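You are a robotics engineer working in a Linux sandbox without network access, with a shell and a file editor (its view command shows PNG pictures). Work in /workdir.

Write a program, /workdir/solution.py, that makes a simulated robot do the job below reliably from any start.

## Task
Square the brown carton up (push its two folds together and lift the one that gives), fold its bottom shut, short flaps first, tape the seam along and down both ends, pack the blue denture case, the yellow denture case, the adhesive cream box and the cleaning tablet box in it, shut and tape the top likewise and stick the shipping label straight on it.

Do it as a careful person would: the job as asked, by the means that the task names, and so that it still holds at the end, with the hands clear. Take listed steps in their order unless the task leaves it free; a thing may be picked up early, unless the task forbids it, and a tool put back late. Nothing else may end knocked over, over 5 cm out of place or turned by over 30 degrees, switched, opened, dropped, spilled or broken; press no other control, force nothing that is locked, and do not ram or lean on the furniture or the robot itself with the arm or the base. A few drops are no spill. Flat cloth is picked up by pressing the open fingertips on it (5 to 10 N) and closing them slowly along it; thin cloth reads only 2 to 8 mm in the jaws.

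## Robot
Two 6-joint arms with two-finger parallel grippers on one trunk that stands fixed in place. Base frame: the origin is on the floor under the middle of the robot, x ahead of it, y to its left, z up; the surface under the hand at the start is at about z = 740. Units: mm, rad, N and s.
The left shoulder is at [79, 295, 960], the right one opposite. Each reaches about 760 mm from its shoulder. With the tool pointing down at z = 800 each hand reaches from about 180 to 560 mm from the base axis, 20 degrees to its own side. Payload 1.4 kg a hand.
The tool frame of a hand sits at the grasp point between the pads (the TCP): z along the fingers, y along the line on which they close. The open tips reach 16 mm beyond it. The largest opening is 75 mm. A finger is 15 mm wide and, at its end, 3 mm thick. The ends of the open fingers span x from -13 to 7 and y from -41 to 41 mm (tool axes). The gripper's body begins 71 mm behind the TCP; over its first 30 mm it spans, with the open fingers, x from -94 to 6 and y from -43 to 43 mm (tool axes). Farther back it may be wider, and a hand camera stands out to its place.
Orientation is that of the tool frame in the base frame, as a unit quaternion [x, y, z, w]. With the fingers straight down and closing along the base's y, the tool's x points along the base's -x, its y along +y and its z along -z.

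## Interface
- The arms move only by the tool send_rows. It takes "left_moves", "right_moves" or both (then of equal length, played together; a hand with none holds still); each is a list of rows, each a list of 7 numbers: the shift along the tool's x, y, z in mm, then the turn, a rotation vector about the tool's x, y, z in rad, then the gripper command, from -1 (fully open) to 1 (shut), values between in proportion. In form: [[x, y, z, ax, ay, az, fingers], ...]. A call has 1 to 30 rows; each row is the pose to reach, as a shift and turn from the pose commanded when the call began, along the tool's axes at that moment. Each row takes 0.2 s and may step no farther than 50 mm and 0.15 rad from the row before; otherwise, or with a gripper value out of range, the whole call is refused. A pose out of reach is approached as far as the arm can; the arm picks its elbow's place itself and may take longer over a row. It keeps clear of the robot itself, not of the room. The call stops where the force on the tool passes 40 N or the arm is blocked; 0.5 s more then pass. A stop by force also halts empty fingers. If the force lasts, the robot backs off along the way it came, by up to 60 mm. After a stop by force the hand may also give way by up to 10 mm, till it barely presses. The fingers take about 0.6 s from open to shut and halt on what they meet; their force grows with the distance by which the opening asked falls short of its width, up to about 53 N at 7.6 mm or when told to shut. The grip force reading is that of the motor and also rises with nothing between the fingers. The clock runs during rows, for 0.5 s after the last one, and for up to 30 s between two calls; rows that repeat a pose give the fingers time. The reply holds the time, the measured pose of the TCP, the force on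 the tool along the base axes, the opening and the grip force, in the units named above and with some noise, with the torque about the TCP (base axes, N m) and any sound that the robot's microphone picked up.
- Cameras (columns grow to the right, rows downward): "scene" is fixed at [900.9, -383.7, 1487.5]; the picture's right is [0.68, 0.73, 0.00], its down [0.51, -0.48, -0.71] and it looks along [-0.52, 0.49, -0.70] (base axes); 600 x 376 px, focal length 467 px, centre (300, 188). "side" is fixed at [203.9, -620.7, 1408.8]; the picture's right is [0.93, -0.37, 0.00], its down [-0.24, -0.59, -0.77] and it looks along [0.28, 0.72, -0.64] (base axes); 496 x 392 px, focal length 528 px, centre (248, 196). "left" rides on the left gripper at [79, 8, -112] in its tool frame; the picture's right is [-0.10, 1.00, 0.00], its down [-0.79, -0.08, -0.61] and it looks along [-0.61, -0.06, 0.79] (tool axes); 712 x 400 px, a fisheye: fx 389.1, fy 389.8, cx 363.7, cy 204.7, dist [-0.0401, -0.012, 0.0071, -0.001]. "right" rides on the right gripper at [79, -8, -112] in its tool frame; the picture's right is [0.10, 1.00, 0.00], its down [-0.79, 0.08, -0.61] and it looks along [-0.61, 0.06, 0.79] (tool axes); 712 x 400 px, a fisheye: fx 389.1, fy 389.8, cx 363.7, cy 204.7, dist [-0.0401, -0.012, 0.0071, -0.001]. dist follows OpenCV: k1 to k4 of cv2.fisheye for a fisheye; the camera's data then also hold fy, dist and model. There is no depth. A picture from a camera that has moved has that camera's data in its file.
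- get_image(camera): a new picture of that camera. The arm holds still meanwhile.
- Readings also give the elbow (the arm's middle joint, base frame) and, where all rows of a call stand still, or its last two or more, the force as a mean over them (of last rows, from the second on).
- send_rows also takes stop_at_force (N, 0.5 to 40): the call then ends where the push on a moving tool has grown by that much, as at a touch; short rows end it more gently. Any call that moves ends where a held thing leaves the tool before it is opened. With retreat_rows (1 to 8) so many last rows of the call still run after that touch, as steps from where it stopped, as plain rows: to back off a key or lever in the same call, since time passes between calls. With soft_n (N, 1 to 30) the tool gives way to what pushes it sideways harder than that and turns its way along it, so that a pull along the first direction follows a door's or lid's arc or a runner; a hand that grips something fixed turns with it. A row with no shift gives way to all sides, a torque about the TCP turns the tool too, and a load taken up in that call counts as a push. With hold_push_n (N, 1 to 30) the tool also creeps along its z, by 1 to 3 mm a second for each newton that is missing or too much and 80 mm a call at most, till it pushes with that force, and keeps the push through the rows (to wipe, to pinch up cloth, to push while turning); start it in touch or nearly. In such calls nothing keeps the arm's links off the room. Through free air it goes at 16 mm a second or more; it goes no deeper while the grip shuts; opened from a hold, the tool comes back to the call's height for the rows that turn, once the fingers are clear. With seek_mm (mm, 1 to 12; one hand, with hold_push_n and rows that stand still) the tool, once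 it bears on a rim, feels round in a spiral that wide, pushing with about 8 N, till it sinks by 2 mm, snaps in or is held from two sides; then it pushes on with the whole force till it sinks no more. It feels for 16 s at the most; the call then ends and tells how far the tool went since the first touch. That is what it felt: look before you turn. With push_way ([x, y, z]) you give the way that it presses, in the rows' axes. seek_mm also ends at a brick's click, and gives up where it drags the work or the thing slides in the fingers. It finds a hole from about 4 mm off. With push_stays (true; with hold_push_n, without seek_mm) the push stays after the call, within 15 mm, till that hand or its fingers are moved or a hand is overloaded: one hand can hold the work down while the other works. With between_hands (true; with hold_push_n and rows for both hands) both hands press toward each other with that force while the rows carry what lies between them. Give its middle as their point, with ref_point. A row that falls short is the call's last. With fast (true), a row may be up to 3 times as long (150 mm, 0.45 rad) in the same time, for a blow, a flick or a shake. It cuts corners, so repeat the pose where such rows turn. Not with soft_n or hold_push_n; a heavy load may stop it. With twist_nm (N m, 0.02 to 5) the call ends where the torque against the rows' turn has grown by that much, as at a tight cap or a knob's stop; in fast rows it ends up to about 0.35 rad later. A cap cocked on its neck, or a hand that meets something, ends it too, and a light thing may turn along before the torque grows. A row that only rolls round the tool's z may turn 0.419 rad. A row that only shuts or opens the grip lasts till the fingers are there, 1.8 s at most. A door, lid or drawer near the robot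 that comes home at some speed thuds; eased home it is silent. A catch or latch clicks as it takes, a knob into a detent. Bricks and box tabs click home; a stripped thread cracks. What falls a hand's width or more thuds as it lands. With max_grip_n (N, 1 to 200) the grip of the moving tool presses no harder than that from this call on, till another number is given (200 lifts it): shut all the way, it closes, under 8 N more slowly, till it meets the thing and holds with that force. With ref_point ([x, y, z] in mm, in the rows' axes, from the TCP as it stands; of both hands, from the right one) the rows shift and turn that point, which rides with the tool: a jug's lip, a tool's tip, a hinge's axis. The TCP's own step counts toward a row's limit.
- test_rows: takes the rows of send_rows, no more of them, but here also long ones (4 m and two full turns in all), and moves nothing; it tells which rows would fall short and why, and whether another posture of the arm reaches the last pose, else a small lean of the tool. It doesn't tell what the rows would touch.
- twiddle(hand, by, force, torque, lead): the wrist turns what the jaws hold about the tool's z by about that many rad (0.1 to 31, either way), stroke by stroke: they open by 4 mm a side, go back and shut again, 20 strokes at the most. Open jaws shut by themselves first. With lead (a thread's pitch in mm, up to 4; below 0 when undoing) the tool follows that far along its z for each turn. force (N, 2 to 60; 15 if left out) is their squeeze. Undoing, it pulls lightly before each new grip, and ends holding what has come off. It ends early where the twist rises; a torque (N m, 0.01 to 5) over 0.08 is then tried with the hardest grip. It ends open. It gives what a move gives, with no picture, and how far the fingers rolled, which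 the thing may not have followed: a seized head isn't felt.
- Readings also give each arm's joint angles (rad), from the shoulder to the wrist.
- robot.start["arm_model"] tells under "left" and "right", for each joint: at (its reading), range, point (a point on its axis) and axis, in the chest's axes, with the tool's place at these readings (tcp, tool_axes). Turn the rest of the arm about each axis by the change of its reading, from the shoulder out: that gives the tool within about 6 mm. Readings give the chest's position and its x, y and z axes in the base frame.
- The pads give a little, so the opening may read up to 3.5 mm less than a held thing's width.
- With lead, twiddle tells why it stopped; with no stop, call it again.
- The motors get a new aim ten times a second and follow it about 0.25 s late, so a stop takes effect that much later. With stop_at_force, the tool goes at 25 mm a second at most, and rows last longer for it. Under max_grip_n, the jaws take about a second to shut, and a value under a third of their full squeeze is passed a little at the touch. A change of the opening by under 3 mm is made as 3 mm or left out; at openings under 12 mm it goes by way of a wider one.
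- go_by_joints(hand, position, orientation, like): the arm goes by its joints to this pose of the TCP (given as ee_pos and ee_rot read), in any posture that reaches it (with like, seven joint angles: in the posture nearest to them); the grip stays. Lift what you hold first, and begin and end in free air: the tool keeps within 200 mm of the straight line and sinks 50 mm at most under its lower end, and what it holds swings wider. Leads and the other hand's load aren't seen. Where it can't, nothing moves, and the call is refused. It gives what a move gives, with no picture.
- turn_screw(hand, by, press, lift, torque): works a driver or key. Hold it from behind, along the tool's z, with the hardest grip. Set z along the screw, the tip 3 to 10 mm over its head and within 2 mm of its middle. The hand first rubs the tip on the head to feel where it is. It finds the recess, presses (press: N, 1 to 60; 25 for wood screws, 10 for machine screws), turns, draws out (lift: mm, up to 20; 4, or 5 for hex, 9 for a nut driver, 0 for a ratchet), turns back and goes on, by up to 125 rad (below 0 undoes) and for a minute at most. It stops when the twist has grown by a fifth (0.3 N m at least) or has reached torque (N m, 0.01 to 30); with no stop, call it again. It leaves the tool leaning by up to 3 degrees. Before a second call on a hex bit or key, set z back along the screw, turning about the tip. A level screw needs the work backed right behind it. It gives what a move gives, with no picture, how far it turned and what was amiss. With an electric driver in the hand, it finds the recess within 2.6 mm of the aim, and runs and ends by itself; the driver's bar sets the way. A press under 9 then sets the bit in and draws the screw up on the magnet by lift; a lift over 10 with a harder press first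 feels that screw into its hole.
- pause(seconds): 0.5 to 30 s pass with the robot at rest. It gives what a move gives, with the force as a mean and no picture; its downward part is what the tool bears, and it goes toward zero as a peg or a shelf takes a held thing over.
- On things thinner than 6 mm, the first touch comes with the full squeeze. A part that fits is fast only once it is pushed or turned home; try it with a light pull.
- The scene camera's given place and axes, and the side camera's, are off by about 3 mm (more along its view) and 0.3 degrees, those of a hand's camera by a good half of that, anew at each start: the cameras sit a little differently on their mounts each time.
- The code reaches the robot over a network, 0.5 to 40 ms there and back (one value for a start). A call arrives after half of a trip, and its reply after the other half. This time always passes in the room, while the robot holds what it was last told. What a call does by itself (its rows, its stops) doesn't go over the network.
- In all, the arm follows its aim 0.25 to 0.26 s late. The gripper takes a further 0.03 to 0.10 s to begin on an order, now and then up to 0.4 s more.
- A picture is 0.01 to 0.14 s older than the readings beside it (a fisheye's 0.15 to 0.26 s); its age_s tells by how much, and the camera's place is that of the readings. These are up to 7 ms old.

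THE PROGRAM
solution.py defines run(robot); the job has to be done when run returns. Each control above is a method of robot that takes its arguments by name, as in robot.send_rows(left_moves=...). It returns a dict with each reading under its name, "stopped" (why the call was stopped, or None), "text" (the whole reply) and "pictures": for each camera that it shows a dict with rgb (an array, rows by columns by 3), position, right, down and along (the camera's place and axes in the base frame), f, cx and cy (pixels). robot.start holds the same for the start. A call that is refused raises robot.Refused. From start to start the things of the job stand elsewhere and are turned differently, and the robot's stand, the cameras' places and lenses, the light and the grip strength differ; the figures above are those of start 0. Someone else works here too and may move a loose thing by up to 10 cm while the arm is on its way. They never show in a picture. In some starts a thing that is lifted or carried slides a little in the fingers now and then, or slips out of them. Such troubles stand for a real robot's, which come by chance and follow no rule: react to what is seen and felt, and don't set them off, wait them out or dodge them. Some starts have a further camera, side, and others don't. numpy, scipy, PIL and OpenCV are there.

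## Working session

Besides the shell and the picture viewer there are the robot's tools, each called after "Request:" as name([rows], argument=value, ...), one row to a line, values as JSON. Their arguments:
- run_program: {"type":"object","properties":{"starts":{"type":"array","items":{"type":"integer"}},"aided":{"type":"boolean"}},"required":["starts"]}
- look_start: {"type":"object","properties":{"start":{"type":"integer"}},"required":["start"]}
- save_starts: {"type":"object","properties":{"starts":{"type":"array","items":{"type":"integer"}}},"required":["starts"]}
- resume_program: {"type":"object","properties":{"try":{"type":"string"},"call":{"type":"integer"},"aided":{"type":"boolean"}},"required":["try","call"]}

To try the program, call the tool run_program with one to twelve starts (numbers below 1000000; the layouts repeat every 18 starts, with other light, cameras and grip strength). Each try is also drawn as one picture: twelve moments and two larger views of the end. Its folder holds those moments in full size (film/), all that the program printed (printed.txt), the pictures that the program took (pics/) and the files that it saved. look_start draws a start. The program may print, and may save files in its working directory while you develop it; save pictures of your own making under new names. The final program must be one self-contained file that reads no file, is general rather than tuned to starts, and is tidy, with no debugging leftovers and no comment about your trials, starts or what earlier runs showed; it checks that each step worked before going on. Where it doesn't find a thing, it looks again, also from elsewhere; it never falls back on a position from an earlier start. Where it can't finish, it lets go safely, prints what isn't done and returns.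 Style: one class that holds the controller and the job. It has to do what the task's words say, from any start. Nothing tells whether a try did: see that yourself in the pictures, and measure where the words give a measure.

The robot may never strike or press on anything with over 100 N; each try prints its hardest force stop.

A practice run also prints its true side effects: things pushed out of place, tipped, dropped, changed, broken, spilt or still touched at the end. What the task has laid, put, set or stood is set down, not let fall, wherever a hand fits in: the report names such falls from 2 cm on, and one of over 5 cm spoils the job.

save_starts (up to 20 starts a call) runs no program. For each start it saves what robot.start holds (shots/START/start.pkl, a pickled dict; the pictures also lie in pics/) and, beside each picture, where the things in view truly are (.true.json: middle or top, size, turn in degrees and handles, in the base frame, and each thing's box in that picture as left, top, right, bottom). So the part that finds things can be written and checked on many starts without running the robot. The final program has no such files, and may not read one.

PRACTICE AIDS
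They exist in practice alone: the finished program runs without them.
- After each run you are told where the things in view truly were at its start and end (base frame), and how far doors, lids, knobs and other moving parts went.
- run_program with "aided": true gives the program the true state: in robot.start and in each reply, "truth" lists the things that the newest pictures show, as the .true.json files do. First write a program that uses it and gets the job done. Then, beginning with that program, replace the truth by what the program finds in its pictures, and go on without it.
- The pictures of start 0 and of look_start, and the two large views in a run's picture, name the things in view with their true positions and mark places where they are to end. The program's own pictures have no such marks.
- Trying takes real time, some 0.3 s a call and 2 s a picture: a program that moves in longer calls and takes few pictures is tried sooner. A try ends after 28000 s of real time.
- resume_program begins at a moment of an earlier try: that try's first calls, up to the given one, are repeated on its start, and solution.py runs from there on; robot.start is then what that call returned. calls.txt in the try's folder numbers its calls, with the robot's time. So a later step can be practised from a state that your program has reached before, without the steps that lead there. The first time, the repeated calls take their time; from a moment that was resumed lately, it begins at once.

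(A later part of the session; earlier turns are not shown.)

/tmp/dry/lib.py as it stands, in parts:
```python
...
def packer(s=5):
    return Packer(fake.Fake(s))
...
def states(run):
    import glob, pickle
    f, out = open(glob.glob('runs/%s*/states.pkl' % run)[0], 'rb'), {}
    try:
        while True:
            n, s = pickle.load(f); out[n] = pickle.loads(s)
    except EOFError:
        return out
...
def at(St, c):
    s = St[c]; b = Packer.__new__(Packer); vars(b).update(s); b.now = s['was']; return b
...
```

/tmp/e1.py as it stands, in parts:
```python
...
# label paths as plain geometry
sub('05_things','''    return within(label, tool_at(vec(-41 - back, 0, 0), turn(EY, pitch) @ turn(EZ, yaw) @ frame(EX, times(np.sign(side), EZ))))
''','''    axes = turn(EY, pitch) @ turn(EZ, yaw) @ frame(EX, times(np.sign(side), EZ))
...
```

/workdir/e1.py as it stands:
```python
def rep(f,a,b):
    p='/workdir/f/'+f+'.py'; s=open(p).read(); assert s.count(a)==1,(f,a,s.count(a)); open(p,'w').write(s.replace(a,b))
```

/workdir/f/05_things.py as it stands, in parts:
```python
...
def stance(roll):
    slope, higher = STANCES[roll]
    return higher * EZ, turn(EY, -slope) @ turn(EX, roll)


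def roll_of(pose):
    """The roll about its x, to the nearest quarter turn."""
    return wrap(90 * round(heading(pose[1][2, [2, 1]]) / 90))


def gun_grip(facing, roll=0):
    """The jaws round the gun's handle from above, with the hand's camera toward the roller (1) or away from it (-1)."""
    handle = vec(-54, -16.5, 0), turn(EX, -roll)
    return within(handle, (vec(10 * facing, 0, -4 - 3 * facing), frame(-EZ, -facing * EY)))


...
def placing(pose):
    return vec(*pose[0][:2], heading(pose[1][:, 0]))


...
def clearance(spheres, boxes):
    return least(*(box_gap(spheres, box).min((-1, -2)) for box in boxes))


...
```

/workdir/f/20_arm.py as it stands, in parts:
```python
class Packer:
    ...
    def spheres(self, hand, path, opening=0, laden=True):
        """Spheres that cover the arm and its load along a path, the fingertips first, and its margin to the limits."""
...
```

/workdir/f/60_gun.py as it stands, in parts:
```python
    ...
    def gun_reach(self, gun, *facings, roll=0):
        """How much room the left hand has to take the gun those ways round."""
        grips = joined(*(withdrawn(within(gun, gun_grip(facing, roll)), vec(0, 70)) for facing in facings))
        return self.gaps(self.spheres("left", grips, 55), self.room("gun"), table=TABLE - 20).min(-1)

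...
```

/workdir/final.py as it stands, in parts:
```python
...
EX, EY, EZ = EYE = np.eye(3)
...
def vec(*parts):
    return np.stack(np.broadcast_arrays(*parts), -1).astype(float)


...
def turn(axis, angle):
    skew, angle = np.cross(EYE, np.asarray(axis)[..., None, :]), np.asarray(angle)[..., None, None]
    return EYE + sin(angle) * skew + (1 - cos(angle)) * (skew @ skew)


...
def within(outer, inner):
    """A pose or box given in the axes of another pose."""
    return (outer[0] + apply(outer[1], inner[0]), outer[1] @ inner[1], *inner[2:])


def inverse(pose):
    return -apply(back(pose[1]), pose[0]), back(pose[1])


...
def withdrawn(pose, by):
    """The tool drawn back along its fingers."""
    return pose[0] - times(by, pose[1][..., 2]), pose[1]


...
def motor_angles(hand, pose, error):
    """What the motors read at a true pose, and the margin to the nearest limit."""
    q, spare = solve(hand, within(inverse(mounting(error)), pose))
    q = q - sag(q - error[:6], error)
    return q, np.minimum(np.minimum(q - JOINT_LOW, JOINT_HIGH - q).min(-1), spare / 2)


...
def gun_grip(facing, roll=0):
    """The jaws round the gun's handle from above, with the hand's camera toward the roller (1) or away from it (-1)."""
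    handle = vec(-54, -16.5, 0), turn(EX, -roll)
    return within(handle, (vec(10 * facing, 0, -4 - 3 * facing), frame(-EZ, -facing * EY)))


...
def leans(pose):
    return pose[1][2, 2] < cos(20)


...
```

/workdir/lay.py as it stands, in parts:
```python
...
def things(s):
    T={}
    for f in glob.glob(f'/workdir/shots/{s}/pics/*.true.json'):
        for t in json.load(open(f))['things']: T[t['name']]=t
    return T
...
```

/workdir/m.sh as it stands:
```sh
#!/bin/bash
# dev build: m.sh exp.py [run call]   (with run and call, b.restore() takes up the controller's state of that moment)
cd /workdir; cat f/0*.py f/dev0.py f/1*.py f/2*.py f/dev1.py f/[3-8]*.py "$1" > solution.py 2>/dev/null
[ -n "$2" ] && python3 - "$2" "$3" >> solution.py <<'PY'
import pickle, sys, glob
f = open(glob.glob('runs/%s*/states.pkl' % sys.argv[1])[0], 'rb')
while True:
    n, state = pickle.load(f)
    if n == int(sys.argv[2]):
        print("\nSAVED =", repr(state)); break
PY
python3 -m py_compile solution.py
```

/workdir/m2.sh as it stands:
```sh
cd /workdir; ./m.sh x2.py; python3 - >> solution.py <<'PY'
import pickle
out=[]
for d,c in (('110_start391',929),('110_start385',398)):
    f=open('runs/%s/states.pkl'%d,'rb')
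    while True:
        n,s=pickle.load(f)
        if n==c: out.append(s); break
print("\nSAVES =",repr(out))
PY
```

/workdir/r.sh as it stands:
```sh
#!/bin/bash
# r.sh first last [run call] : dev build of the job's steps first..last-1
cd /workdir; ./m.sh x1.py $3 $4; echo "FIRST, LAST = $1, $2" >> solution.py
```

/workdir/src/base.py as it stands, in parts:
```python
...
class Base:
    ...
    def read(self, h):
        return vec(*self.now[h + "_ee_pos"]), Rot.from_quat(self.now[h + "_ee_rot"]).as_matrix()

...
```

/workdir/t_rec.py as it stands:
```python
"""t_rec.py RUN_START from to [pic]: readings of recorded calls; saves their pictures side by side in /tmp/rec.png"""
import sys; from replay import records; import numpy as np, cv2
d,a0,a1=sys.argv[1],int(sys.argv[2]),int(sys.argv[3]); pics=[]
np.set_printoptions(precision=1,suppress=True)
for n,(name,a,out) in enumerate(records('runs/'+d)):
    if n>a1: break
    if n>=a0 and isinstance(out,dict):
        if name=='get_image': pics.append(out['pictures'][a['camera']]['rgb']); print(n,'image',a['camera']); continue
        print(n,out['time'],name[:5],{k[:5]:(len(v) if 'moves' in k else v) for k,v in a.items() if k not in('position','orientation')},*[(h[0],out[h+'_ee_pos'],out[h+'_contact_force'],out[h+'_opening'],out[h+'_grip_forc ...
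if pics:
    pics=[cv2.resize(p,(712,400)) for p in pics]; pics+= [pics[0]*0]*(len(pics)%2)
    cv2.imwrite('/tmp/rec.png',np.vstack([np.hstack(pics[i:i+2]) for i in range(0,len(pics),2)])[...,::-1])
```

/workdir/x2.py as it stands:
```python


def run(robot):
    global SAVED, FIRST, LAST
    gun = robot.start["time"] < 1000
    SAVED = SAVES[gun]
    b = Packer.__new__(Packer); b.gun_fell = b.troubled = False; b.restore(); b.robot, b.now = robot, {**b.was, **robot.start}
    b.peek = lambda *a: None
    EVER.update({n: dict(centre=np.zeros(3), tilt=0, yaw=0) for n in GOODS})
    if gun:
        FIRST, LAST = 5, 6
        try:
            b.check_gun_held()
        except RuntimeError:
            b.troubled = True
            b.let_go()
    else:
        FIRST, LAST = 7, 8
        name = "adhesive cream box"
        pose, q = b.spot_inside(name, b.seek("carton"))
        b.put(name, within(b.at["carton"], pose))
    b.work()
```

```bash
cd /workdir; R="110_start378 110_start379 110_start380 110_start381 110_start382 110_start384 110_start386 110_start388 110_start390 110_start393"; python3 t_ends2.py $R 110_start391; cp v/a.png v/ends2.png; python3 t_ends.py $R; cp v/a.png v/ends1.png
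```

```text
378 [6, 3, 5, 6] [9, 5, 8] rrr/rrr/rrrrrrrr/rrr/S
379 [5, 6, 5, 6] [11, 6, 7] rrr/rrr/rrrrrrrr/rr/S
380 [6, 5, 5, 7] [6, 5, 5] rrr/rrr/rrrrrrrr/rr/S
381 [6, 6, 6, 8] [9, 4, 5] rrr/rr/rrrrrrrr/rr/S
382 [5, 4, 4, 6] [11, 9, 11] rrr/rrr/rrrrrrrr/rr/S
384 [6, 6, 7, 7] [10, 3, 8] rrr/rr/rrrrrrrr/rr/S
386 [6, 3, 4, 6] [8, 6, 6] rrr/rr/rrrrrrrr/rr/S
388 [6, 5, 4, 5] [13, 6, 5] rrr/rr/rrrrrrrr/rrr/S
390 [5, 6, 4, 6] [10, 6, 7] r/S,rrr/rrr/rrr/rrrrrrrr/rr/S
391 [6, 6, 6, 6] [11, 5, 6] rrr/rrrr/rrrrrrrr/rr/S
393 [5, 3, 3, 4] [11, 6, 6] rrr/rrr/rrrrrrrr/rr/S
```

View /workdir/v/ends2.png

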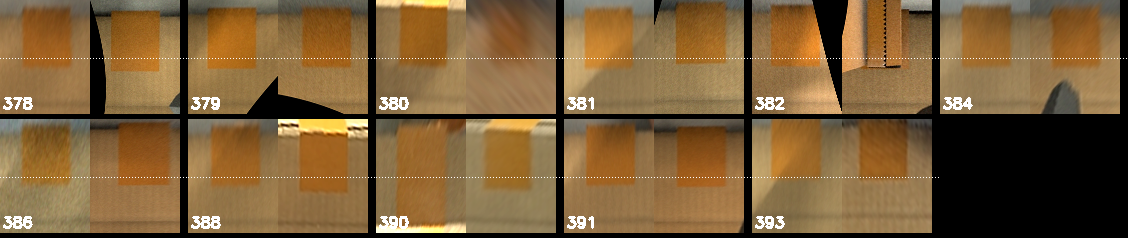

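View /workdir/v/ends1.png

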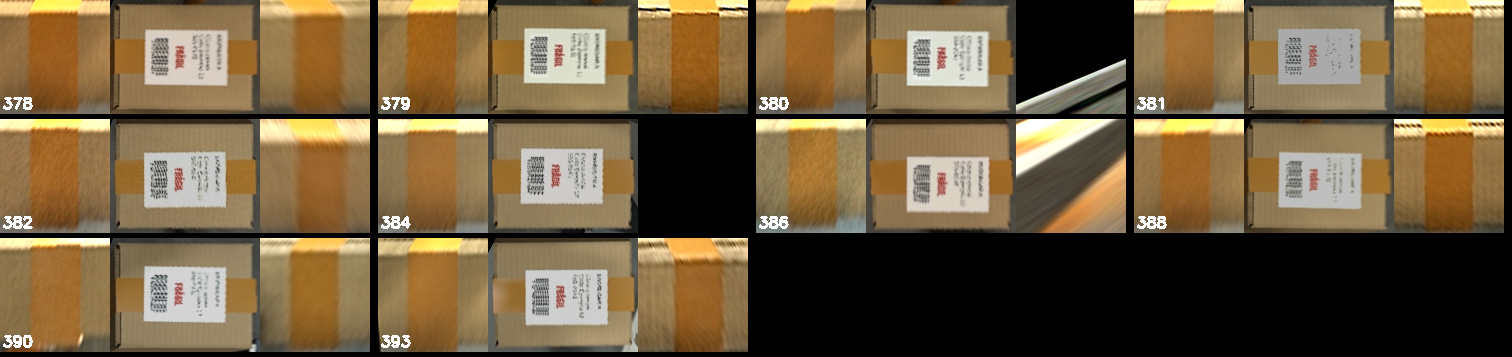

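```bash
cd /workdir; python3 - <<'E'
exec(open('/workdir/e1.py').read())
rep('05_things','''    handle = vec(-54, -16.5, 0), turn(EX, -roll)
''','''    handle = vec(-54, -16.5, 0), stance(roll)[1].T
''')
E
./r.sh 0 11; cat > t_x.py <<'E'
from lib import *
st=states('111_start385'); n=sorted(st)[45]
b=packer(); vars(b).update(st[n]); g=b.at['gun']; r=roll_of(g); print(placing(g),r,placing(within(inverse(b.bench),g)))
for f in (1,-1):
    p=withdrawn(within(g,gun_grip(f,r)),vec(0,70)); s=b.spheres('left',p,55)
    print(f,b.gun_reach(g,f,roll=r),p[1][...,2],motor_angles('left',p,b.error['left']),{k:round(float(clearance(s,v))) for k,v in b.things.items() if v})
E
python3 t_x.py
```

```text
[ 489.5  231.2 -111.7] -90.0 [  -3.2  210.2 -108.5]
1 39.01646545712765 [ 0.  0. -1.] (array([[-1.3, 53.2, 74.1, 53.2, 91.1, 68.5],
       [-1.3, 47.8, 67.5, 65.3, 91.1, 68.5]]), array([34.8, 22.7])) {'wall': 39, 'lever': 49, 'leaflet': 170, 'label': 386, 'gun': 9, 'blue denture case': 96, 'yellow denture case': 281, 'cleaning tablet box': 448, 'adhesive cream box': 404, 'carton': 107}
-1 22.361927113462684 [ 0.  0. -1.] (array([[   6.9,   47.9,   82.8,   50. ,   91.1, -103.3],
       [   6.9,   42. ,   76.3,   62.3,   91.1, -103.3]]), array([14.7, 14.7])) {'wall': 22, 'lever': 71, 'leaflet': 180, 'label': 375, 'gun': -1, 'blue denture case': 98, 'yellow denture case': 254, 'cleaning tablet box': 456, 'adhesive cream box': 400, 'carton': 125}
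```

```bash
cd /workdir; ./m2.sh; python3 -c "import ast;ast.parse(open('solution.py').read())"; cat g.sh
```

```text
#!/bin/bash
# g.sh run start [sed range] [width]
sed -E 's/  +/ /g; s/\.0([], ])/\1/g; s/\.([] ])/\1/g; s/\[ /[/g; s/ \]/]/g; s/, / /g; s/-0([] ])/0\1/g' /workdir/runs/$1_start$2/dbg.txt | sed -n "${3:-1,\$}p" | cut -c1-${4:-220}
```

Request:
resume_program(try="110_start385", call=398)

```text
start 385: the program ran to its end; ended at 1105 s after 386 calls; force stops 1, the hardest at 53 N; side effects: none; picture: runs/112_start385/film.png
truly, at the start (base frame, mm): blue denture case middle [660.0, 177.0, 758.0], turned 103.0 degrees; brown carton inside top [397.0, 88.0, 813.0], turned -77.0 degrees; yellow denture case middle [657.0, -69.0, 758.0], turned -80.0 degrees; adhesive cream box middle [512.0, -220.0, 752.0], turned -176.0 degrees; cleaning tablet box middle [394.0, -278.0, 757.0], turned -178.0 degrees; shipping label middle [666.0, -229.0, 815.0], turned -113.0 degrees; brown carton left bottom flap middle [355.0, 103.0, 748.0], turned to 0.0 degrees (shut 90.0, open 0.0); brown carton front bottom flap middle [357.0, 78.0, 742.0], turned to 0.0 degrees (shut 90.0, open 0.0); brown carton left wall middle [432.0, 122.0, 748.0], turned to 2.0 degrees (shut 90.0, open 0.0); brown carton back bottom flap middle [388.0, -58.0, 751.0], turned to 0.0 degrees (shut 90.0, open 0.0); brown carton back wall middle [470.0, -39.0, 751.0], turned to 178.0 degrees (shut 90.0, open 0.0); brown carton left top flap middle [510.0, 140.0, 748.0], turned to 0.0 degrees (shut 90.0, open 0.0); brown carton front top flap middle [520.0, 116.0, 742.0], turned to 0.0 degrees (shut 90.0, open 0.0); brown carton back top flap middle [552.0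, -20.0, 751.0], turned to 0.0 degrees (shut 90.0, open 0.0); red tape gun middle [519.0, 323.0, 769.0], turned 3.0 degrees; label feeder middle [690.0, -239.0, 777.0], turned -113.0 degrees
truly, at the end (base frame, mm): brown carton middle [395.0, 20.0, 859.0], turned -156.0 degrees; blue denture case middle [660.0, 177.0, 758.0], turned 103.0 degrees; brown carton inside top [424.0, -46.0, 901.0], turned -156.0 degrees; yellow denture case middle [657.0, -69.0, 758.0], turned -80.0 degrees; adhesive cream box middle [512.0, -220.0, 752.0], turned -176.0 degrees; cleaning tablet box middle [394.0, -278.0, 757.0], turned -178.0 degrees; shipping label middle [666.0, -229.0, 815.0], turned -113.0 degrees; brown carton right bottom flap middle [368.0, -71.0, 903.0], turned to 89.9 degrees (shut 90.0, open 0.0); brown carton back bottom flap middle [439.0, -79.0, 907.0], turned to 90.2 degrees (shut 90.0, open 0.0); brown carton right wall middle [336.0, -85.0, 859.0], turned to 89.9 degrees (shut 90.0, open 0.0); brown carton front bottom flap middle [410.0, -13.0, 907.0], turned to 90.3 degrees (shut 90.0, open 0.0); brown carton back wall middle [453.0, -112.0, 859.0], turned to 90.1 degrees (shut 90.0, open 0.0); brown carton left bottom flap middle [480.0, -21.0, 903.0], turned to 89.9 degrees (shut 90.0, open 0.0); brown carton right top flap middle [336.0, -85.0, 779.0], turned to -0.0 degrees (shut 90.0, open 0.0); brown carton left wall middle [513.0, -7.0, 859.0], turned to 89.9 degrees (shut 90.0, open 0.0); brown carton back top flap middle [453.0, -111.0, 775.0], turned to 0.8 degrees (shut 90.0, open 0.0)
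truly, parts that move: brown carton left bottom flap turns from 90 (shut) to 0 (open) degrees: 0 at the start, 0 to 90 on the way, 89.9 at the end; brown carton front bottom flap turns from 90 (shut) to 0 (open) degrees: 0 at the start, 0 to 90.3 on the way, 90.3 at the end; brown carton left wall turns from 90 (shut) to 0 (open) degrees: 2 at the start, 2 to 89.9 on the way, 89.9 at the end; brown carton back bottom flap turns from 90 (shut) to 0 (open) degrees: 0 at the start, 0 to 90.2 on the way, 90.2 at the end; brown carton back wall turns from 90 (shut) to 0 (open) degrees: 178 at the start, 90.1 to 178 on the way, 90.1 at the end; brown carton left top flap turns from 90 (shut) to 0 (open) degrees: 0 at the start, 0 to 0 on the way, -0 at the end; brown carton front top flap turns from 90 (shut) to 0 (open) degrees: 0 at the start, -1.4 to 2.5 on the way, -1.4 at the end; brown carton back top flap turns from 90 (shut) to 0 (open) degrees: 0 at the start, 0 to 6 on the way, 0.8 at the end
```

```bash
cd /workdir; ./g.sh 112 385 1,\$ 170 | grep -v "^ *tape \|^ *fold\|^$" | head -150
```

```text
 seen 406 carton q94
 seen 413 carton q89
 seen 413 gun q17
STAGE 413 625s gun rest [-106.5 237.6 -61.8] 23
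 seen 420 gun q25
 seen 427 gun q90
 seen 434 gun q58
fallen [499.1 227.7 -106.3] -90 1 42.4
 seen 437 gun q88
 seen 444 gun q62
450 at gun |l [-38 -32 -1] e [15 -41 -1] 2 F [-6 20 4]
BLOCKED 456 25.6
 seen 464 gun q64
 seen 468 gun q89
473 at gun |l [-36 -37 -1] e [17 -45 -1] 2 F [-7 20 4]
BLOCKED 479 25.2
 seen 487 gun q66
 seen 490 gun q89
495 at gun |l [-37 -37 1] e [16 -45 1] 2 F [-7 18 3]
TEXT 496 stopped in row 1 (left hand): the force on the tool passed its limit at 53 N (the readings are from after the stop); the commanded pose is now the measured one
 seen 512 gun q65
 seen 516 gun q85
 seen 524 gun q64
531 at gun |l [-40 -33 2] e [13 -41 2] 2 F [-5 15 2]
BLOCKED 540 25.5
 seen 549 gun q64
STAGE 549 838s TROUBLE the tape gun can't be taken
 seen 556 carton q92
 seen 563 carton q90
 seen 563 gun q58
STAGE 563 853s gun rest [-110 237.6 -61.8] 24
 seen 570 gun q67
 seen 577 gun q58
fallen [519.9 194.7 -113.9] -90 -1 36.1
 seen 580 gun q94
 seen 587 gun q63
593 at gun |l [-65 -23 4] e [4 -19 4] 1 F [-2 4 1]
tip [0.6 190.8 -111.7] 28.1
 seen 618 gun q96
fallen [476.2 211.6 -123.6] 0 1 26.0
 seen 621 gun q91
626 at gun |l [-44 -18 -25] e [0 -2 -2] 0 F [1 0 -1]
STAGE 644 957s hold
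648 down |r [17 21 119] e [-1 -2 -3] 1 F [0 -1 0]
651 down |r [22 50 115] e [-1 0 5] 0 F [-1 -1 0]
654 down |r [22 41 93] e [1 2 9] 1 F [1 0 -3]
658 down |r [21 25 58] e [3 6 9] 2 F [-1 -2 -6]
660 hold |r [20 19 50] e [2 4 4] 1 F [-1 -1 -11]
 seen 666 carton q90
STAGE 666 976s take gun
 seen 669 gun q94
674 at gun |l [-46 -16 -23] e [-2 1 0] 0 F [1 0 -1]
STAGE 683 1000s tape
 held 691 1 q54 0.7 true x -1.4 roller 0.0
 seen 691 carton q91
692 tape |l [-137 -3 72] e [-2 -3 2] 1 F [0 2 1]
695 tape |l [-124 1 6] e [-2 1 0] 0 F [0 0 0]
rip696 696 tape |l [-114 3 3] e [-3 3 -3] 1 F [0 0 0]
697 tape |l [-112 2 4] e [-2 2 -2] 0 F [4 1 0]
698 tape |l [-112 3 4] e [-2 3 -5] 1 F [4 -1 0]
rip699 rip701 702 tape |l [-112 0 43] e [-2 0 1] 1 F [5 0 -1]
703 tape |l [-114 0 43] e [-3 0 1] 1 F [1 -2 -2]
704 tape |l [-115 -1 44] e [3 -1 -4] 0 F [0 0 -1]
706 tape |l [-115 -1 71] e [-3 -1 -2] 0 F [0 0 -1]
708 tape |l [-86 1 73] e [0 1 0] 0 F [0 1 0]
709 tape |l [-82 -4 69] e [2 -4 5] 1 F [0 1 1]
rip710 710 tape |l [-84 -3 63] e [0 -3 0] 0 F [-1 3 -3]
rip712 rip714 715 tape |l [-40 0 63] e [0 0 0] 0 F [0 1 -5]
rip717 rip720 rip723 rip726 rip730 rip732 rip735 rip737 738 tape |l [89 2 64] e [3 2 1] 1 F [0 -1 -7]
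739 tape |l [84 6 68] e [-2 6 4] 1 F [-1 -1 -2]
 seen 747 carton q88
748 tape |l [101 2 70] e [4 2 -1] 0 F [-1 -1 -1]
750 tape |l [122 -1 64] e [1 -1 0] 0 F [0 0 0]
751 tape |l [124 -1 44] e [3 -1 4] 1 F [-1 0 -1]
752 tape |l [111 3 27] e [0 3 -11] 2 F [-1 0 -1]
rip753 753 tape |l [108 1 40] e [-2 1 2] 0 F [-5 0 -1]
rip755 756 tape |l [108 0 10] e [-2 0 3] 1 F [-4 -1 -2]
757 tape |l [108 1 7] e [-2 1 3] 1 F [-4 -1 -2]
TEXT 761 heard: snap
765 tape |l [112 1 5] e [0 1 -2] 0 F [-4 0 -1]
TAPED rrr / rrr / rrrrrrrr / rr / S
 seen 784 carton q94
STAGE 784 1104s END
```

View /workdir/runs/112_start385/film.png

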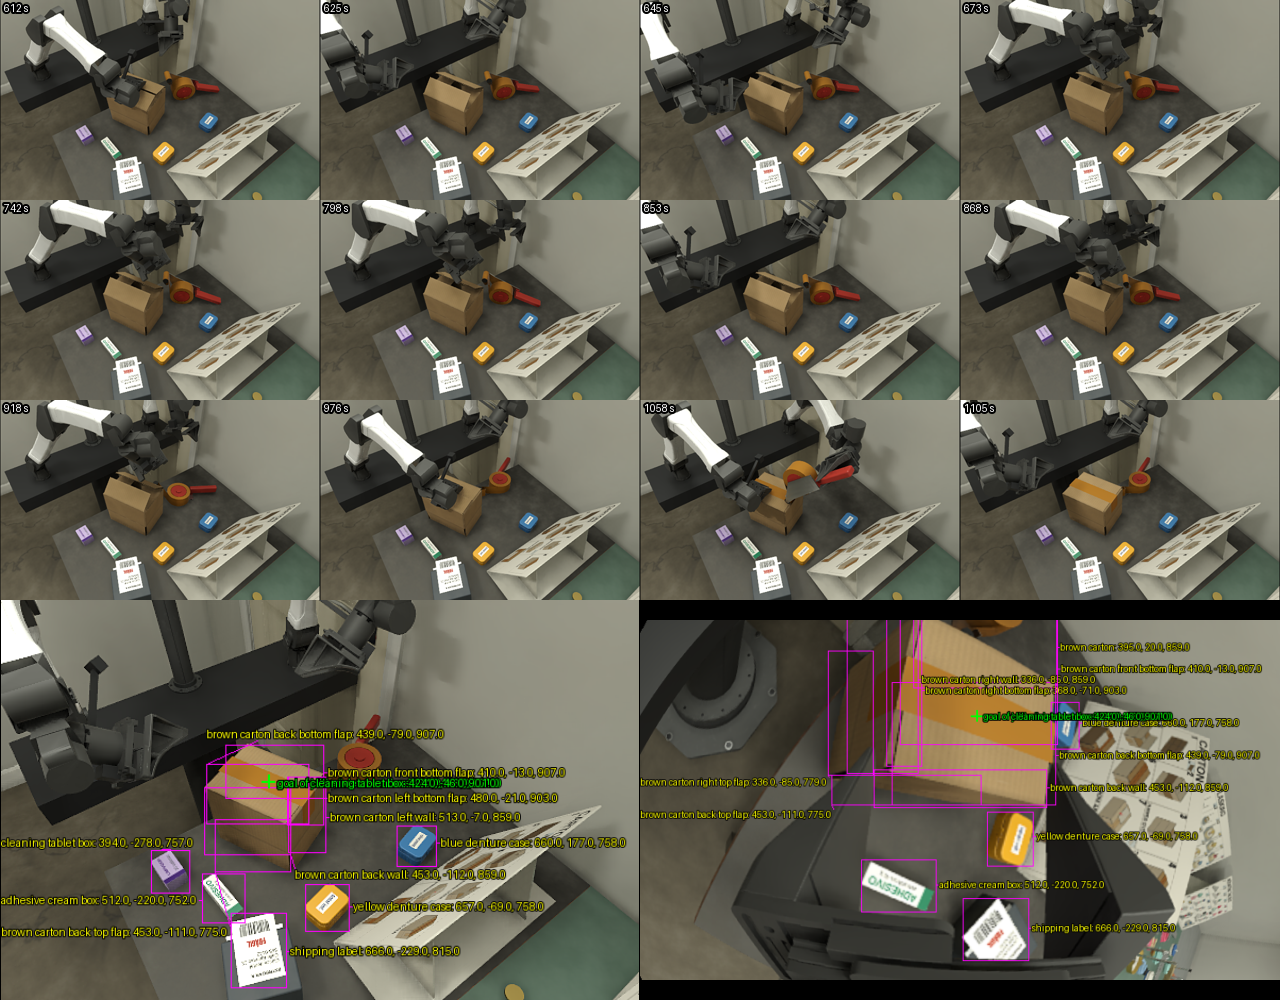

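```bash
cd /workdir; python3 - <<'E'
exec(open('/workdir/e1.py').read())
rep('05_things','''    """The jaws round the gun's handle from above, with the hand's camera toward the roller (1) or away from it (-1)."""
    handle = vec(-54, -16.5, 0), stance(roll)[1].T
''','''    """The jaws round the gun's handle from above, with the hand's camera toward the roller (1) or away from it (-1).
    The camera leans away from a raised roller."""
    handle = vec(-54, -16.5, 0), turn(EX, -roll) if facing > 0 else stance(roll)[1].T
''')
E
./m2.sh; ./final.sh; export OMP_NUM_THREADS=1; (python3 replay.py final.py runs/110_start390 > /tmp/r390.txt 2>&1; python3 replay.py final.py runs/110_start381 > /tmp/r381.txt 2>&1 ) > /dev/null 2>&1 &
cat /workdir/f/70_pack.py
```

```text
  2299  14318 118561 final.py
unused __init__
never loaded __init__
rest 2020 {'_slant', '_arm'}
rest 2034 {'_arm'}
rest 2049 {'_tilt'}
longest [119, 119, 120, 120, 120, 120, 120, 120, 120, 120] 0 0

    # Packing

    def plan_taking(self, name, room, freedom, rest, *bounds):
        """The best way to pick a box up, with that freedom of the grip, and to do the rest. rest gives its room to
        spare, its liking and its paths. Gives the room to spare, the hand, its opening, its path, and rest's paths."""
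        box, plans = within(self.at[name], HULLS[name][0]), []
        half, wide = box[2], min(75, 2 * box[2][1] + 14 + freedom[3])
        for hand, facing, flip in itertools.product(HANDS, (0, 180), (0, 180)):
            def plan(along, lean, tilt, twist, *way):
                grip = tool_at(vec(along, 0, half[2] - 12 - abs(tilt) * half[1] / 90), turn(EY, lean) @ frame(-EZ, EY))
                path = within((box[0], box[1] @ turn(EZ, facing + twist) @ turn(EX, tilt)), grip)
                path = shifted(withdrawn(path, vec(60, 14, 0, 20)), times(vec(0, 0, 0, 45), EZ))
                arm = self.spheres(hand, path, wide)
                own = least(self.gaps(arm, room, table=TABLE - 5).min(-1) - 3,
                            3 * box_gap(arm, box)[:, 1:3].min((-1, -2)) - 9, 12)
                spare, liking, *more = rest(hand, arm, grip, flip, tilt, *way)
                cost = abs(along) / 8 + abs(lean) / 20 + abs(tilt) / 4 + abs(twist) / 6
                return own + spare + liking - cost[:, 0], least(own, spare), path, *more

            if size((box[0] - vec(60, 300 * SIDE[hand], 0))[:2]) < 760:
                rival, grips = max([-10] + [other[0] for other in plans]), [(-most, most) for most in freedom]
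                way, best = search(lambda *way: plan(*way)[0], *grips, *bounds, crowd=64, rounds=16, rival=rival)
                _, (spare,), *paths = plan(*way[:, None, None])
                plans.append((best, spare, hand, wide, *((places[0], axes[0]) for places, axes in map(rows, paths))))
                if getattr(self, "loud", 0): say("    ", hand, facing, flip, way.round(), best, spare)  #DEV
        if not plans:
            raise RuntimeError(f"the {name} is out of reach")
        return max(plans, key=lambda plan: plan[0])[1:]

    def setting_room(self, hand, name, grip, laid, boxes):
        """The room to spare for a box that goes along a path, and for the hand that holds it."""
        arm = self.spheres(hand, within(laid, grip), GOODS[name][1] + 8)
        return least(3 * self.gaps(arm, boxes, table=TABLE - 5).min(-1) - 3,
                     clearance(outline(laid, GOODS[name] / 2, 2), boxes) + 4, 12)

    def plan_packing(self, name):
        carton, (*slot, yaw, play), half, out = self.at["carton"], SLOTS[name], GOODS[name] / 2, np.linspace(0, 1, 6)
        boxes = self.room(name, "carton") + walls(carton)

        def rest(hand, _arm, grip, flip, _slant, tilt, pitch, slide, *entry):
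            axes = turn(EZ, yaw + flip) @ spin(vec(tilt * (1 - out / 2), pitch, 0))
            low = np.maximum(apply(np.abs(axes), half)[..., 2] + 2, half[2] + (16 if slot[2] < -40 else 8))
            places = times(1 - out, vec(*slot) + times(slide, turn(EZ, yaw)[:, 0])) + times(out, vec(*entry, 135))
            laid = within(carton, (places + times(low, EZ), axes))
            return self.setting_room(hand, name, grip, laid, boxes), 0, within(laid, grip), laid

        bounds = (-27, 27), (-10, 10), (-play, play), (-50, 50), (-30, 30)
        return self.plan_taking(name, boxes if leans(self.at[name]) else self.room(name), NEAT_GRIP, rest, *bounds)

    def plan_fetching(self, name):
        """A way to set a box down where a hand can take it from straight above."""
        room, half = self.room(name), GOODS[name] / 2

        def rest(hand, _arm, grip, flip, tilt, u, v, yaw):
            places = within(self.bench, (vec(u, v, vec(2, 60)), EYE))[0]
            laid = resting(places, turn(EZ, yaw + flip) @ turn(EX, tilt / 2), half)
            above = laid[0][:, :1], leaning(0, 0, yaw + vec(0, 180))
            ease = np.max([self.gaps(self.spheres(either, above, 75), room, table=0) for either in HANDS], (0, 2))
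            spare = least(self.setting_room(hand, name, grip, laid, [grown(box, 12) for box in room]),
                          self.on_bench(outline(laid, half, 2)))
            return spare, least(ease, 25), within(laid, grip), laid

        return self.plan_taking(name, room, LOOSE_GRIP, rest, (-120, 150), (-340, 300), (-110, 110))

    def packing_place(self, name):
        """A place for the open carton that leaves a hand room to take that box, and lets it reach in."""
        *slot, twist, _ = SLOTS[name]

        def rest(hand, arm, grip, flip, _tilt, x, y, yaw):
            place, axes = level(x, y, yaw, self.at["carton"][0][2]), turn(EZ, twist + flip)
            laid = within(place, (slot + times(vec(30, 165), EZ), axes @ turn(EX, np.clip(slot @ axes[:, 1], -22, 22))))
            reach = self.spheres(hand, within(laid, (grip[0], frame(-EZ, EY))))[2].min(-1).clip(-20, 10)
            spare = least(self.carton_room(x, y, yaw), clearance(arm, [grown(body(place, 118), vec(0, 18, 12))]), 20)
            cost = np.hypot(x - 340, y - 50) / 15 + abs(yaw - 39) / 4 + apart(place, self.at["carton"]) / 15
            return spare, reach - 10 - cost[:, 0], place

        bounds = (290, 480), (-160, 300), (10, 70)
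        return row(self.plan_taking(name, self.room(name, "carton"), LOOSE_GRIP, rest, *bounds)[-1], 0)

    def plan_box(self, name, needed):
        """The way into the carton if it has the needed room, else perhaps one to a better place; and which of them
        it is. The carton is moved first where that helps."""
        spare, *plan = self.plan_packing(name)
        say("plan", name, plan[0], spare)  #DEV
        if spare < 5:
            self.bring_carton(self.packing_place(name))
            self.open_wide()
            spare, *plan = self.plan_packing(name)
            say("plan", name, plan[0], spare)  #DEV
        if spare < needed:
            easier, *other = self.plan_fetching(name)
            say("fetch", other[0], easier)  #DEV
            if easier > max(spare + 2, -16):
                return *other, False
        if spare < -12:
            raise RuntimeError(f"there is no room to take the {name}")
        return *plan, True

    def carry(self, name, needed):
        """Takes a box into the carton, anew if it leans in there, or to a better place.
        Tells whether it was let go in the carton."""
        if packing := leans(self.at[name]):
            _, hand, opening, taking, setting, laid = self.plan_packing(name)
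            say("again", hand, _)  #DEV
            self.make_way(hand, taking)
            self.travel(hand, row(taking, 0), opening)
        else:
            hand, taking, setting, laid, packing = self.approach(name, lambda: self.plan_box(name, needed))
        upper = np.arange(len(setting[0]) // 2, len(setting[0]))
        self.make_way(hand, row(setting, [-1, 0]))
        self.follow(20, **{hand: withdrawn(row(taking, 2), vec(55, 22))})
        self.move(5, **{hand: row(taking, 2)})
        for near in 0, 5, 8:
            self.settle(hand, rounds=int(self.behind(hand) > near))
        self.show("at " + name, hand[0], self.at[name])  #DEV
        if self.behind(hand) > 12 or not GOODS[name][2] - 6 < self.jaws(hand, 0, max_grip_n=12) < GOODS[name][1] + 12:
            say("MISSED", self.now[hand + "_opening"])  #DEV
            self.jaws(hand, 75, max_grip_n=200)
            self.move(**{hand: row(taking, 0)})
            return False
        say("width", self.now[hand + "_opening"])  #DEV
        self.hold(hand, name, within(inverse(row(setting, 0)), row(laid, 0)))
        self.move(8, **{hand: row(taking, 3)})
        if self.grips(hand):
            self.travel(hand, row(setting, -1))
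        arrived = self.grips(hand)
        if arrived:
            self.settle(hand, rounds=1)
            down = self.follow(30, **{hand: row(setting, upper[::-1])}) and self.move(9, **{hand: row(setting, 0)})
            if not down or self.behind(hand) > 22 - 2 * needed:
                self.move(12, **{hand: row(setting, upper)})
                raise RuntimeError(f"the {name} doesn't go down")
            self.settle(hand, rounds=int(3 < self.behind(hand) < 14))
            self.show("down", hand[0], self.at["carton"])  #DEV
            self.peek(hand); say("     item", (EVER[name]["centre"] - row(laid, 0)[0]) @ self.at["carton"][1], EVER[name]["tilt"])  #DEV
            self.at[name] = level(*placing(row(laid, 0)), TABLE + SHAPES[name][1])
            self.jaws(hand, GOODS[name][1] + (8 if packing else 16))
            self.move(12, **{hand: setting})
        self.hold(hand, None)
        self.jaws(hand, GOODS[name][1] + 16, max_grip_n=200)
        return arrived and packing

    def spot_inside(self, name, views):
        """Where a box best shows in the carton, in the carton's axes, and how well. The upper box, which is in plain
        view, is also tried leaning on a wall."""
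        carton, (*slot, under, yaw, _) = self.at["carton"], SLOTS[name]

        def pose(x, y, yaw, pitch=0):
            return resting(vec(x, y, under), turn(EZ, yaw) @ turn(EY, pitch), GOODS[name] / 2)

        def flat(*place):
            return shape(name, within(carton, pose(*place)))

        def propped(*place):
            return [within(within(carton, pose(*place)), HULLS[name][0])]

        place, quality = self.fit(name, flat, (*slot, yaw), (45, 35, 40), views, walls(carton))
        for pitch in (-40, 40) if quality < SEEN and under > -40 else ():
            guess = vec(*slot, yaw) - 0.6 * pitch * turn(EZ, yaw)[:, 0]
            other, better = self.fit(name, propped, (*guess, pitch), (20, 20, 15, 15), views, walls(carton))
            say("     propped", other, "q%d" % (100 * better))  #DEV
            if better > max(SEEN, quality + 0.1):
                place, quality = other, better
        say("     in", place, "q%d" % (100 * quality))  #DEV
        return pose(*place), quality

    def pack(self):
        """The easiest of the three lower boxes goes in first; the last box lies on them."""
        self.open_wide()
        demands = {name: [-12, -12, -6, -3, 0, 3] for name in GOODS}
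        while waiting := [name for name in GOODS if name not in self.load]:
            name = waiting[0] if len(waiting) < 3 else max(waiting[:-1], key=lambda name: self.plan_packing(name)[0])
            if not demands[name]:
                raise RuntimeError(f"the {name} can't be taken")
            self.stage(name)  #DEV
            packed = self.carry(name, demands[name].pop())
            pose, quality = self.spot_inside(name, self.seek("carton"))
            if leans(pose):
                self.put(name, within(self.at["carton"], pose))
            elif packed or quality > SEEN:
                self.load[name], self.things[name] = pose, []
            else:
                self.seek(name)
            say("  inside", *(((EVER[n]["centre"] - self.at["carton"][0]) @ self.at["carton"][1]).round() for n in self.load), [round(EVER[n]["tilt"]) for n in self.load])  #DEV
```

Request:
resume_program(try="110_start391", call=929)

```text
start 391: the program ran to its end; ended at 1505 s after 36 calls; force stops 0; side effects: none; picture: runs/113_start391/film.png
truly, at the start (base frame, mm): blue denture case middle [607.0, 268.0, 758.0], turned -48.0 degrees; brown carton inside top [363.0, 169.0, 813.0], turned -82.0 degrees; yellow denture case middle [635.0, 147.0, 758.0], turned -91.0 degrees; adhesive cream box middle [548.0, -145.0, 752.0], turned 93.0 degrees; cleaning tablet box middle [643.0, 51.0, 757.0], turned 2.0 degrees; shipping label middle [632.0, -140.0, 815.0], turned -106.0 degrees; brown carton left bottom flap middle [322.0, 189.0, 748.0], turned to 0.0 degrees (shut 90.0, open 0.0); brown carton left wall middle [401.0, 200.0, 748.0], turned to 2.0 degrees (shut 90.0, open 0.0); brown carton front bottom flap middle [322.0,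 164.0, 742.0], turned to 0.0 degrees (shut 90.0, open 0.0); brown carton left top flap middle [480.0, 211.0, 748.0], turned to 0.0 degrees (shut 90.0, open 0.0); brown carton front top flap middle [488.0, 186.0, 742.0], turned to 0.0 degrees (shut 90.0, open 0.0); brown carton back bottom flap middle [340.0, 25.0, 751.0], turned to 0.0 degrees (shut 90.0, open 0.0); brown carton back wall middle [424.0, 36.0, 751.0], turned to 178.0 degrees (shut 90.0, open 0.0); brown carton right bottom flap middle [348.0, 1.0, 744.0], turned to -0.0 degrees (shut 90.0, open 0.0); brown carton right wall middle [427.0, 11.0, 744.0], turned to 2.0 degrees (shut 90.0, open 0.0); brown carton back top flap middle [507.0, 48.0, 751.0], turned to 0.0 degrees (shut 90.0, open 0.0)
truly, at the end (base frame, mm): brown carton middle [322.0, 141.0, 790.0], turned 68.0 degrees; blue denture case middle [386.0, 172.0, 765.0], turned -21.0 degrees; yellow denture case middle [408.0, 74.0, 765.0], turned -112.0 degrees; adhesive cream box middle [379.0, 102.0, 794.0], turned -21.0 degrees; shipping label middle [632.0, -140.0, 815.0], turned -106.0 degrees; brown carton front top flap middle [315.0, 143.0, 873.0], turned to -11.7 degrees (shut 90.0, open 0.0); brown carton left top flap middle [352.0, 25.0, 870.0], turned to 0.3 degrees (shut 90.0, open 0.0); brown carton right top flap middle [426.0, 204.0, 870.0], turned to 0.0 degrees (shut 90.0, open 0.0); brown carton right wall middle [426.0, 203.0, 790.0], turned to 89.2 degrees (shut 90.0, open 0.0); brown carton left wall middle [352.0, 24.0, 790.0], turned to 89.2 degrees (shut 90.0, open 0.0); brown carton back top flap middle [465.0, 83.0, 872.0], turned to -17.2 degrees (shut 90.0, open 0.0); brown carton front bottom flap middle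 [355.0, 127.0, 742.0], turned to 90.0 degrees (shut 90.0, open 0.0); brown carton right bottom flap middle [412.0, 170.0, 745.0], turned to 89.7 degrees (shut 90.0, open 0.0); red tape gun middle [350.0, 396.0, 769.0], turned -40.0 degrees; brown carton back wall middle [455.0, 87.0, 790.0], turned to 90.8 degrees (shut 90.0, open 0.0); brown carton back bottom flap middle [422.0, 101.0, 742.0], turned to 90.0 degrees (shut 90.0, open 0.0)
truly, parts that move: brown carton left bottom flap turns from 90 (shut) to 0 (open) degrees: 0 at the start, 0 to 124.8 on the way, 89.7 at the end; brown carton left wall turns from 90 (shut) to 0 (open) degrees: 2 at the start, 2 to 135 on the way, 89.2 at the end; brown carton front bottom flap turns from 90 (shut) to 0 (open) degrees: 0 at the start, -40.7 to 90.3 on the way, 90 at the end; brown carton left top flap turns from 90 (shut) to 0 (open) degrees: 0 at the start, 0 to 0.3 on the way, 0.3 at the end; brown carton front top flap turns from 90 (shut) to 0 (open) degrees: 0 at the start, -39.8 to 2.8 on the way, -11.7 at the end; brown carton back bottom flap turns from 90 (shut) to 0 (open) degrees: 0 at the start, -40.3 to 90.2 on the way, 90 at the end; brown carton back wall turns from 90 (shut) to 0 (open) degrees: 178 at the start, 45 to 178 on the way, 90.8 at the end; brown carton right bottom flap turns from 90 (shut) to 0 (open) degrees: -0 at the start, -0 to 123.1 on the way, 89.7 at the end
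```

```bash
cd /workdir; ./g.sh 113 391 1,\$ 200; tail -n 3 /tmp/r390.txt /tmp/r381.txt
```

```text
 seen 936 carton q78
 propped [-27.6 -21.3 84.1 -0.2] q61
 propped [-17.7 -38.7 87.2 56.9] q73
 in [-17.7 -38.7 87.2 56.9] q73
STAGE 936 1442s adhesive cream box
again right 12.0
945 at adhesive cream box |r [-6 1 -2] e [1 0 -2] 0 F [0 0 1]
width 28.8
955 down |r [-20 12 15] e [-3 0 -3] 1 F [0 0 2]
 item [-239.2 309.9 -808.3] 0
 seen 965 carton q85
 in [-15.7 3.2 93.2] q90
 inside [-255 316 -791] [-255 316 -791] [-255 316 -791] [-255 316 -791] [0 0 0 0]
STAGE 965 1505s END
==> /tmp/r390.txt <==
110_start390 same 1061 calls, worst 0 left 0

==> /tmp/r381.txt <==
110_start381 DIFFERS (893, 'send_rows', 'send_rows') ['achieve:2275', 'let_go:2256', 'jaws:850', 'send:783', 'call:720', 'f:19']
```

View /workdir/runs/113_start391/film.png

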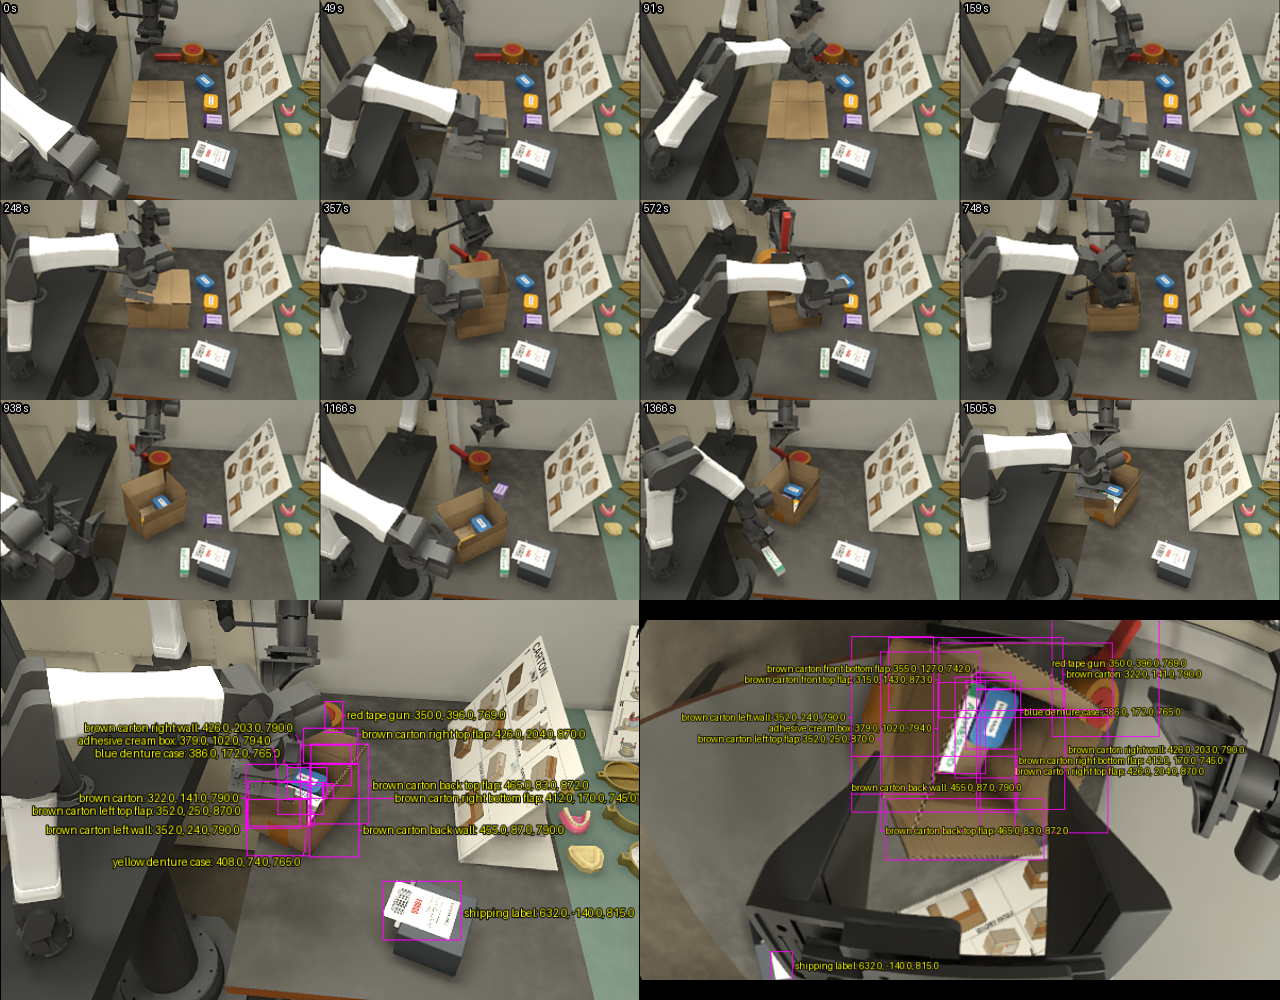

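```bash
cd /workdir; python3 t_rec.py 110_start381 885 896; ./g.sh 110 381 | grep -n -A12 -B22 "^\(rip[0-9]* \)*89[0-3] " | head -70; grep -n -A8 "def grips" f/*.py
```

```text
885 1259.9 send_ {'left_': 5, 'max_g': 14} ('l', [317.6, 430.5, 761.9], [0.1, 0.5, 2.1], 22.1, 17.3) 
886 1261.4 send_ {'left_': 5, 'max_g': 25} ('l', [317.6, 430.4, 761.9], [0.3, 0.2, 1.4], 21.8, 23.4) 
887 1262.9 send_ {'left_': 5, 'max_g': 38} ('l', [317.6, 430.4, 761.9], [1.3, 1.8, 1.7], 21.8, 35.6) 
888 1264.4 send_ {'left_': 5, 'max_g': 200} ('l', [317.6, 430.4, 761.9], [1.0, 1.0, 1.2], 21.8, 59.3) 
889 1265.1 send_ {'left_': 1} ('l', [315.9, 427.2, 778.5], [1.1, 0.6, -7.4], 21.8, 60.0) 
890 1266.7 send_ {'left_': 1} ('l', [325.9, 434.1, 805.0], [0.4, -0.2, 0.1], 0.0, 46.0) stopped in row 1 (left hand): 
891 1267.5 go_by {'hand': 'left'} 
892 1268.2 go_by {'hand': 'right'} 
893 1268.9 send_ {'left_': 1} ('l', [327.1, 431.6, 805.0], [0.2, -0.2, 1.3], 0.0, 46.6) 
894 1269.6 send_ {'left_': 1} ('l', [323.5, 430.7, 816.6], [-0.5, 0.1, -1.9], 0.0, 45.6) 
895 1270.3 send_ {'left_': 1} ('l', [318.3, 431.1, 833.7], [-2.3, -2.5, -2.2], 0.0, 45.9) 
896 1271.0 send_ {'left_': 1} ('l', [307.9, 434.1, 830.6], [-1.3, -1.2, 0.1], 0.0, 45.8) 
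f/20_arm.py:181:    def grips(self, hand):
f/20_arm.py-182-        return self.now[hand + "_opening"] > 12
f/20_arm.py-183-
f/20_arm.py-184-    def holding(self, hand, path):
f/20_arm.py-185-        """The tool's path that takes what it carries along that path."""
f/20_arm.py-186-        return within(path, inverse(self.seat[hand]))
f/20_arm.py-187-
f/20_arm.py-188-    def lay(self, hand, pose):
f/20_arm.py-189-        """Sets what the hand carries down on the table."""
```

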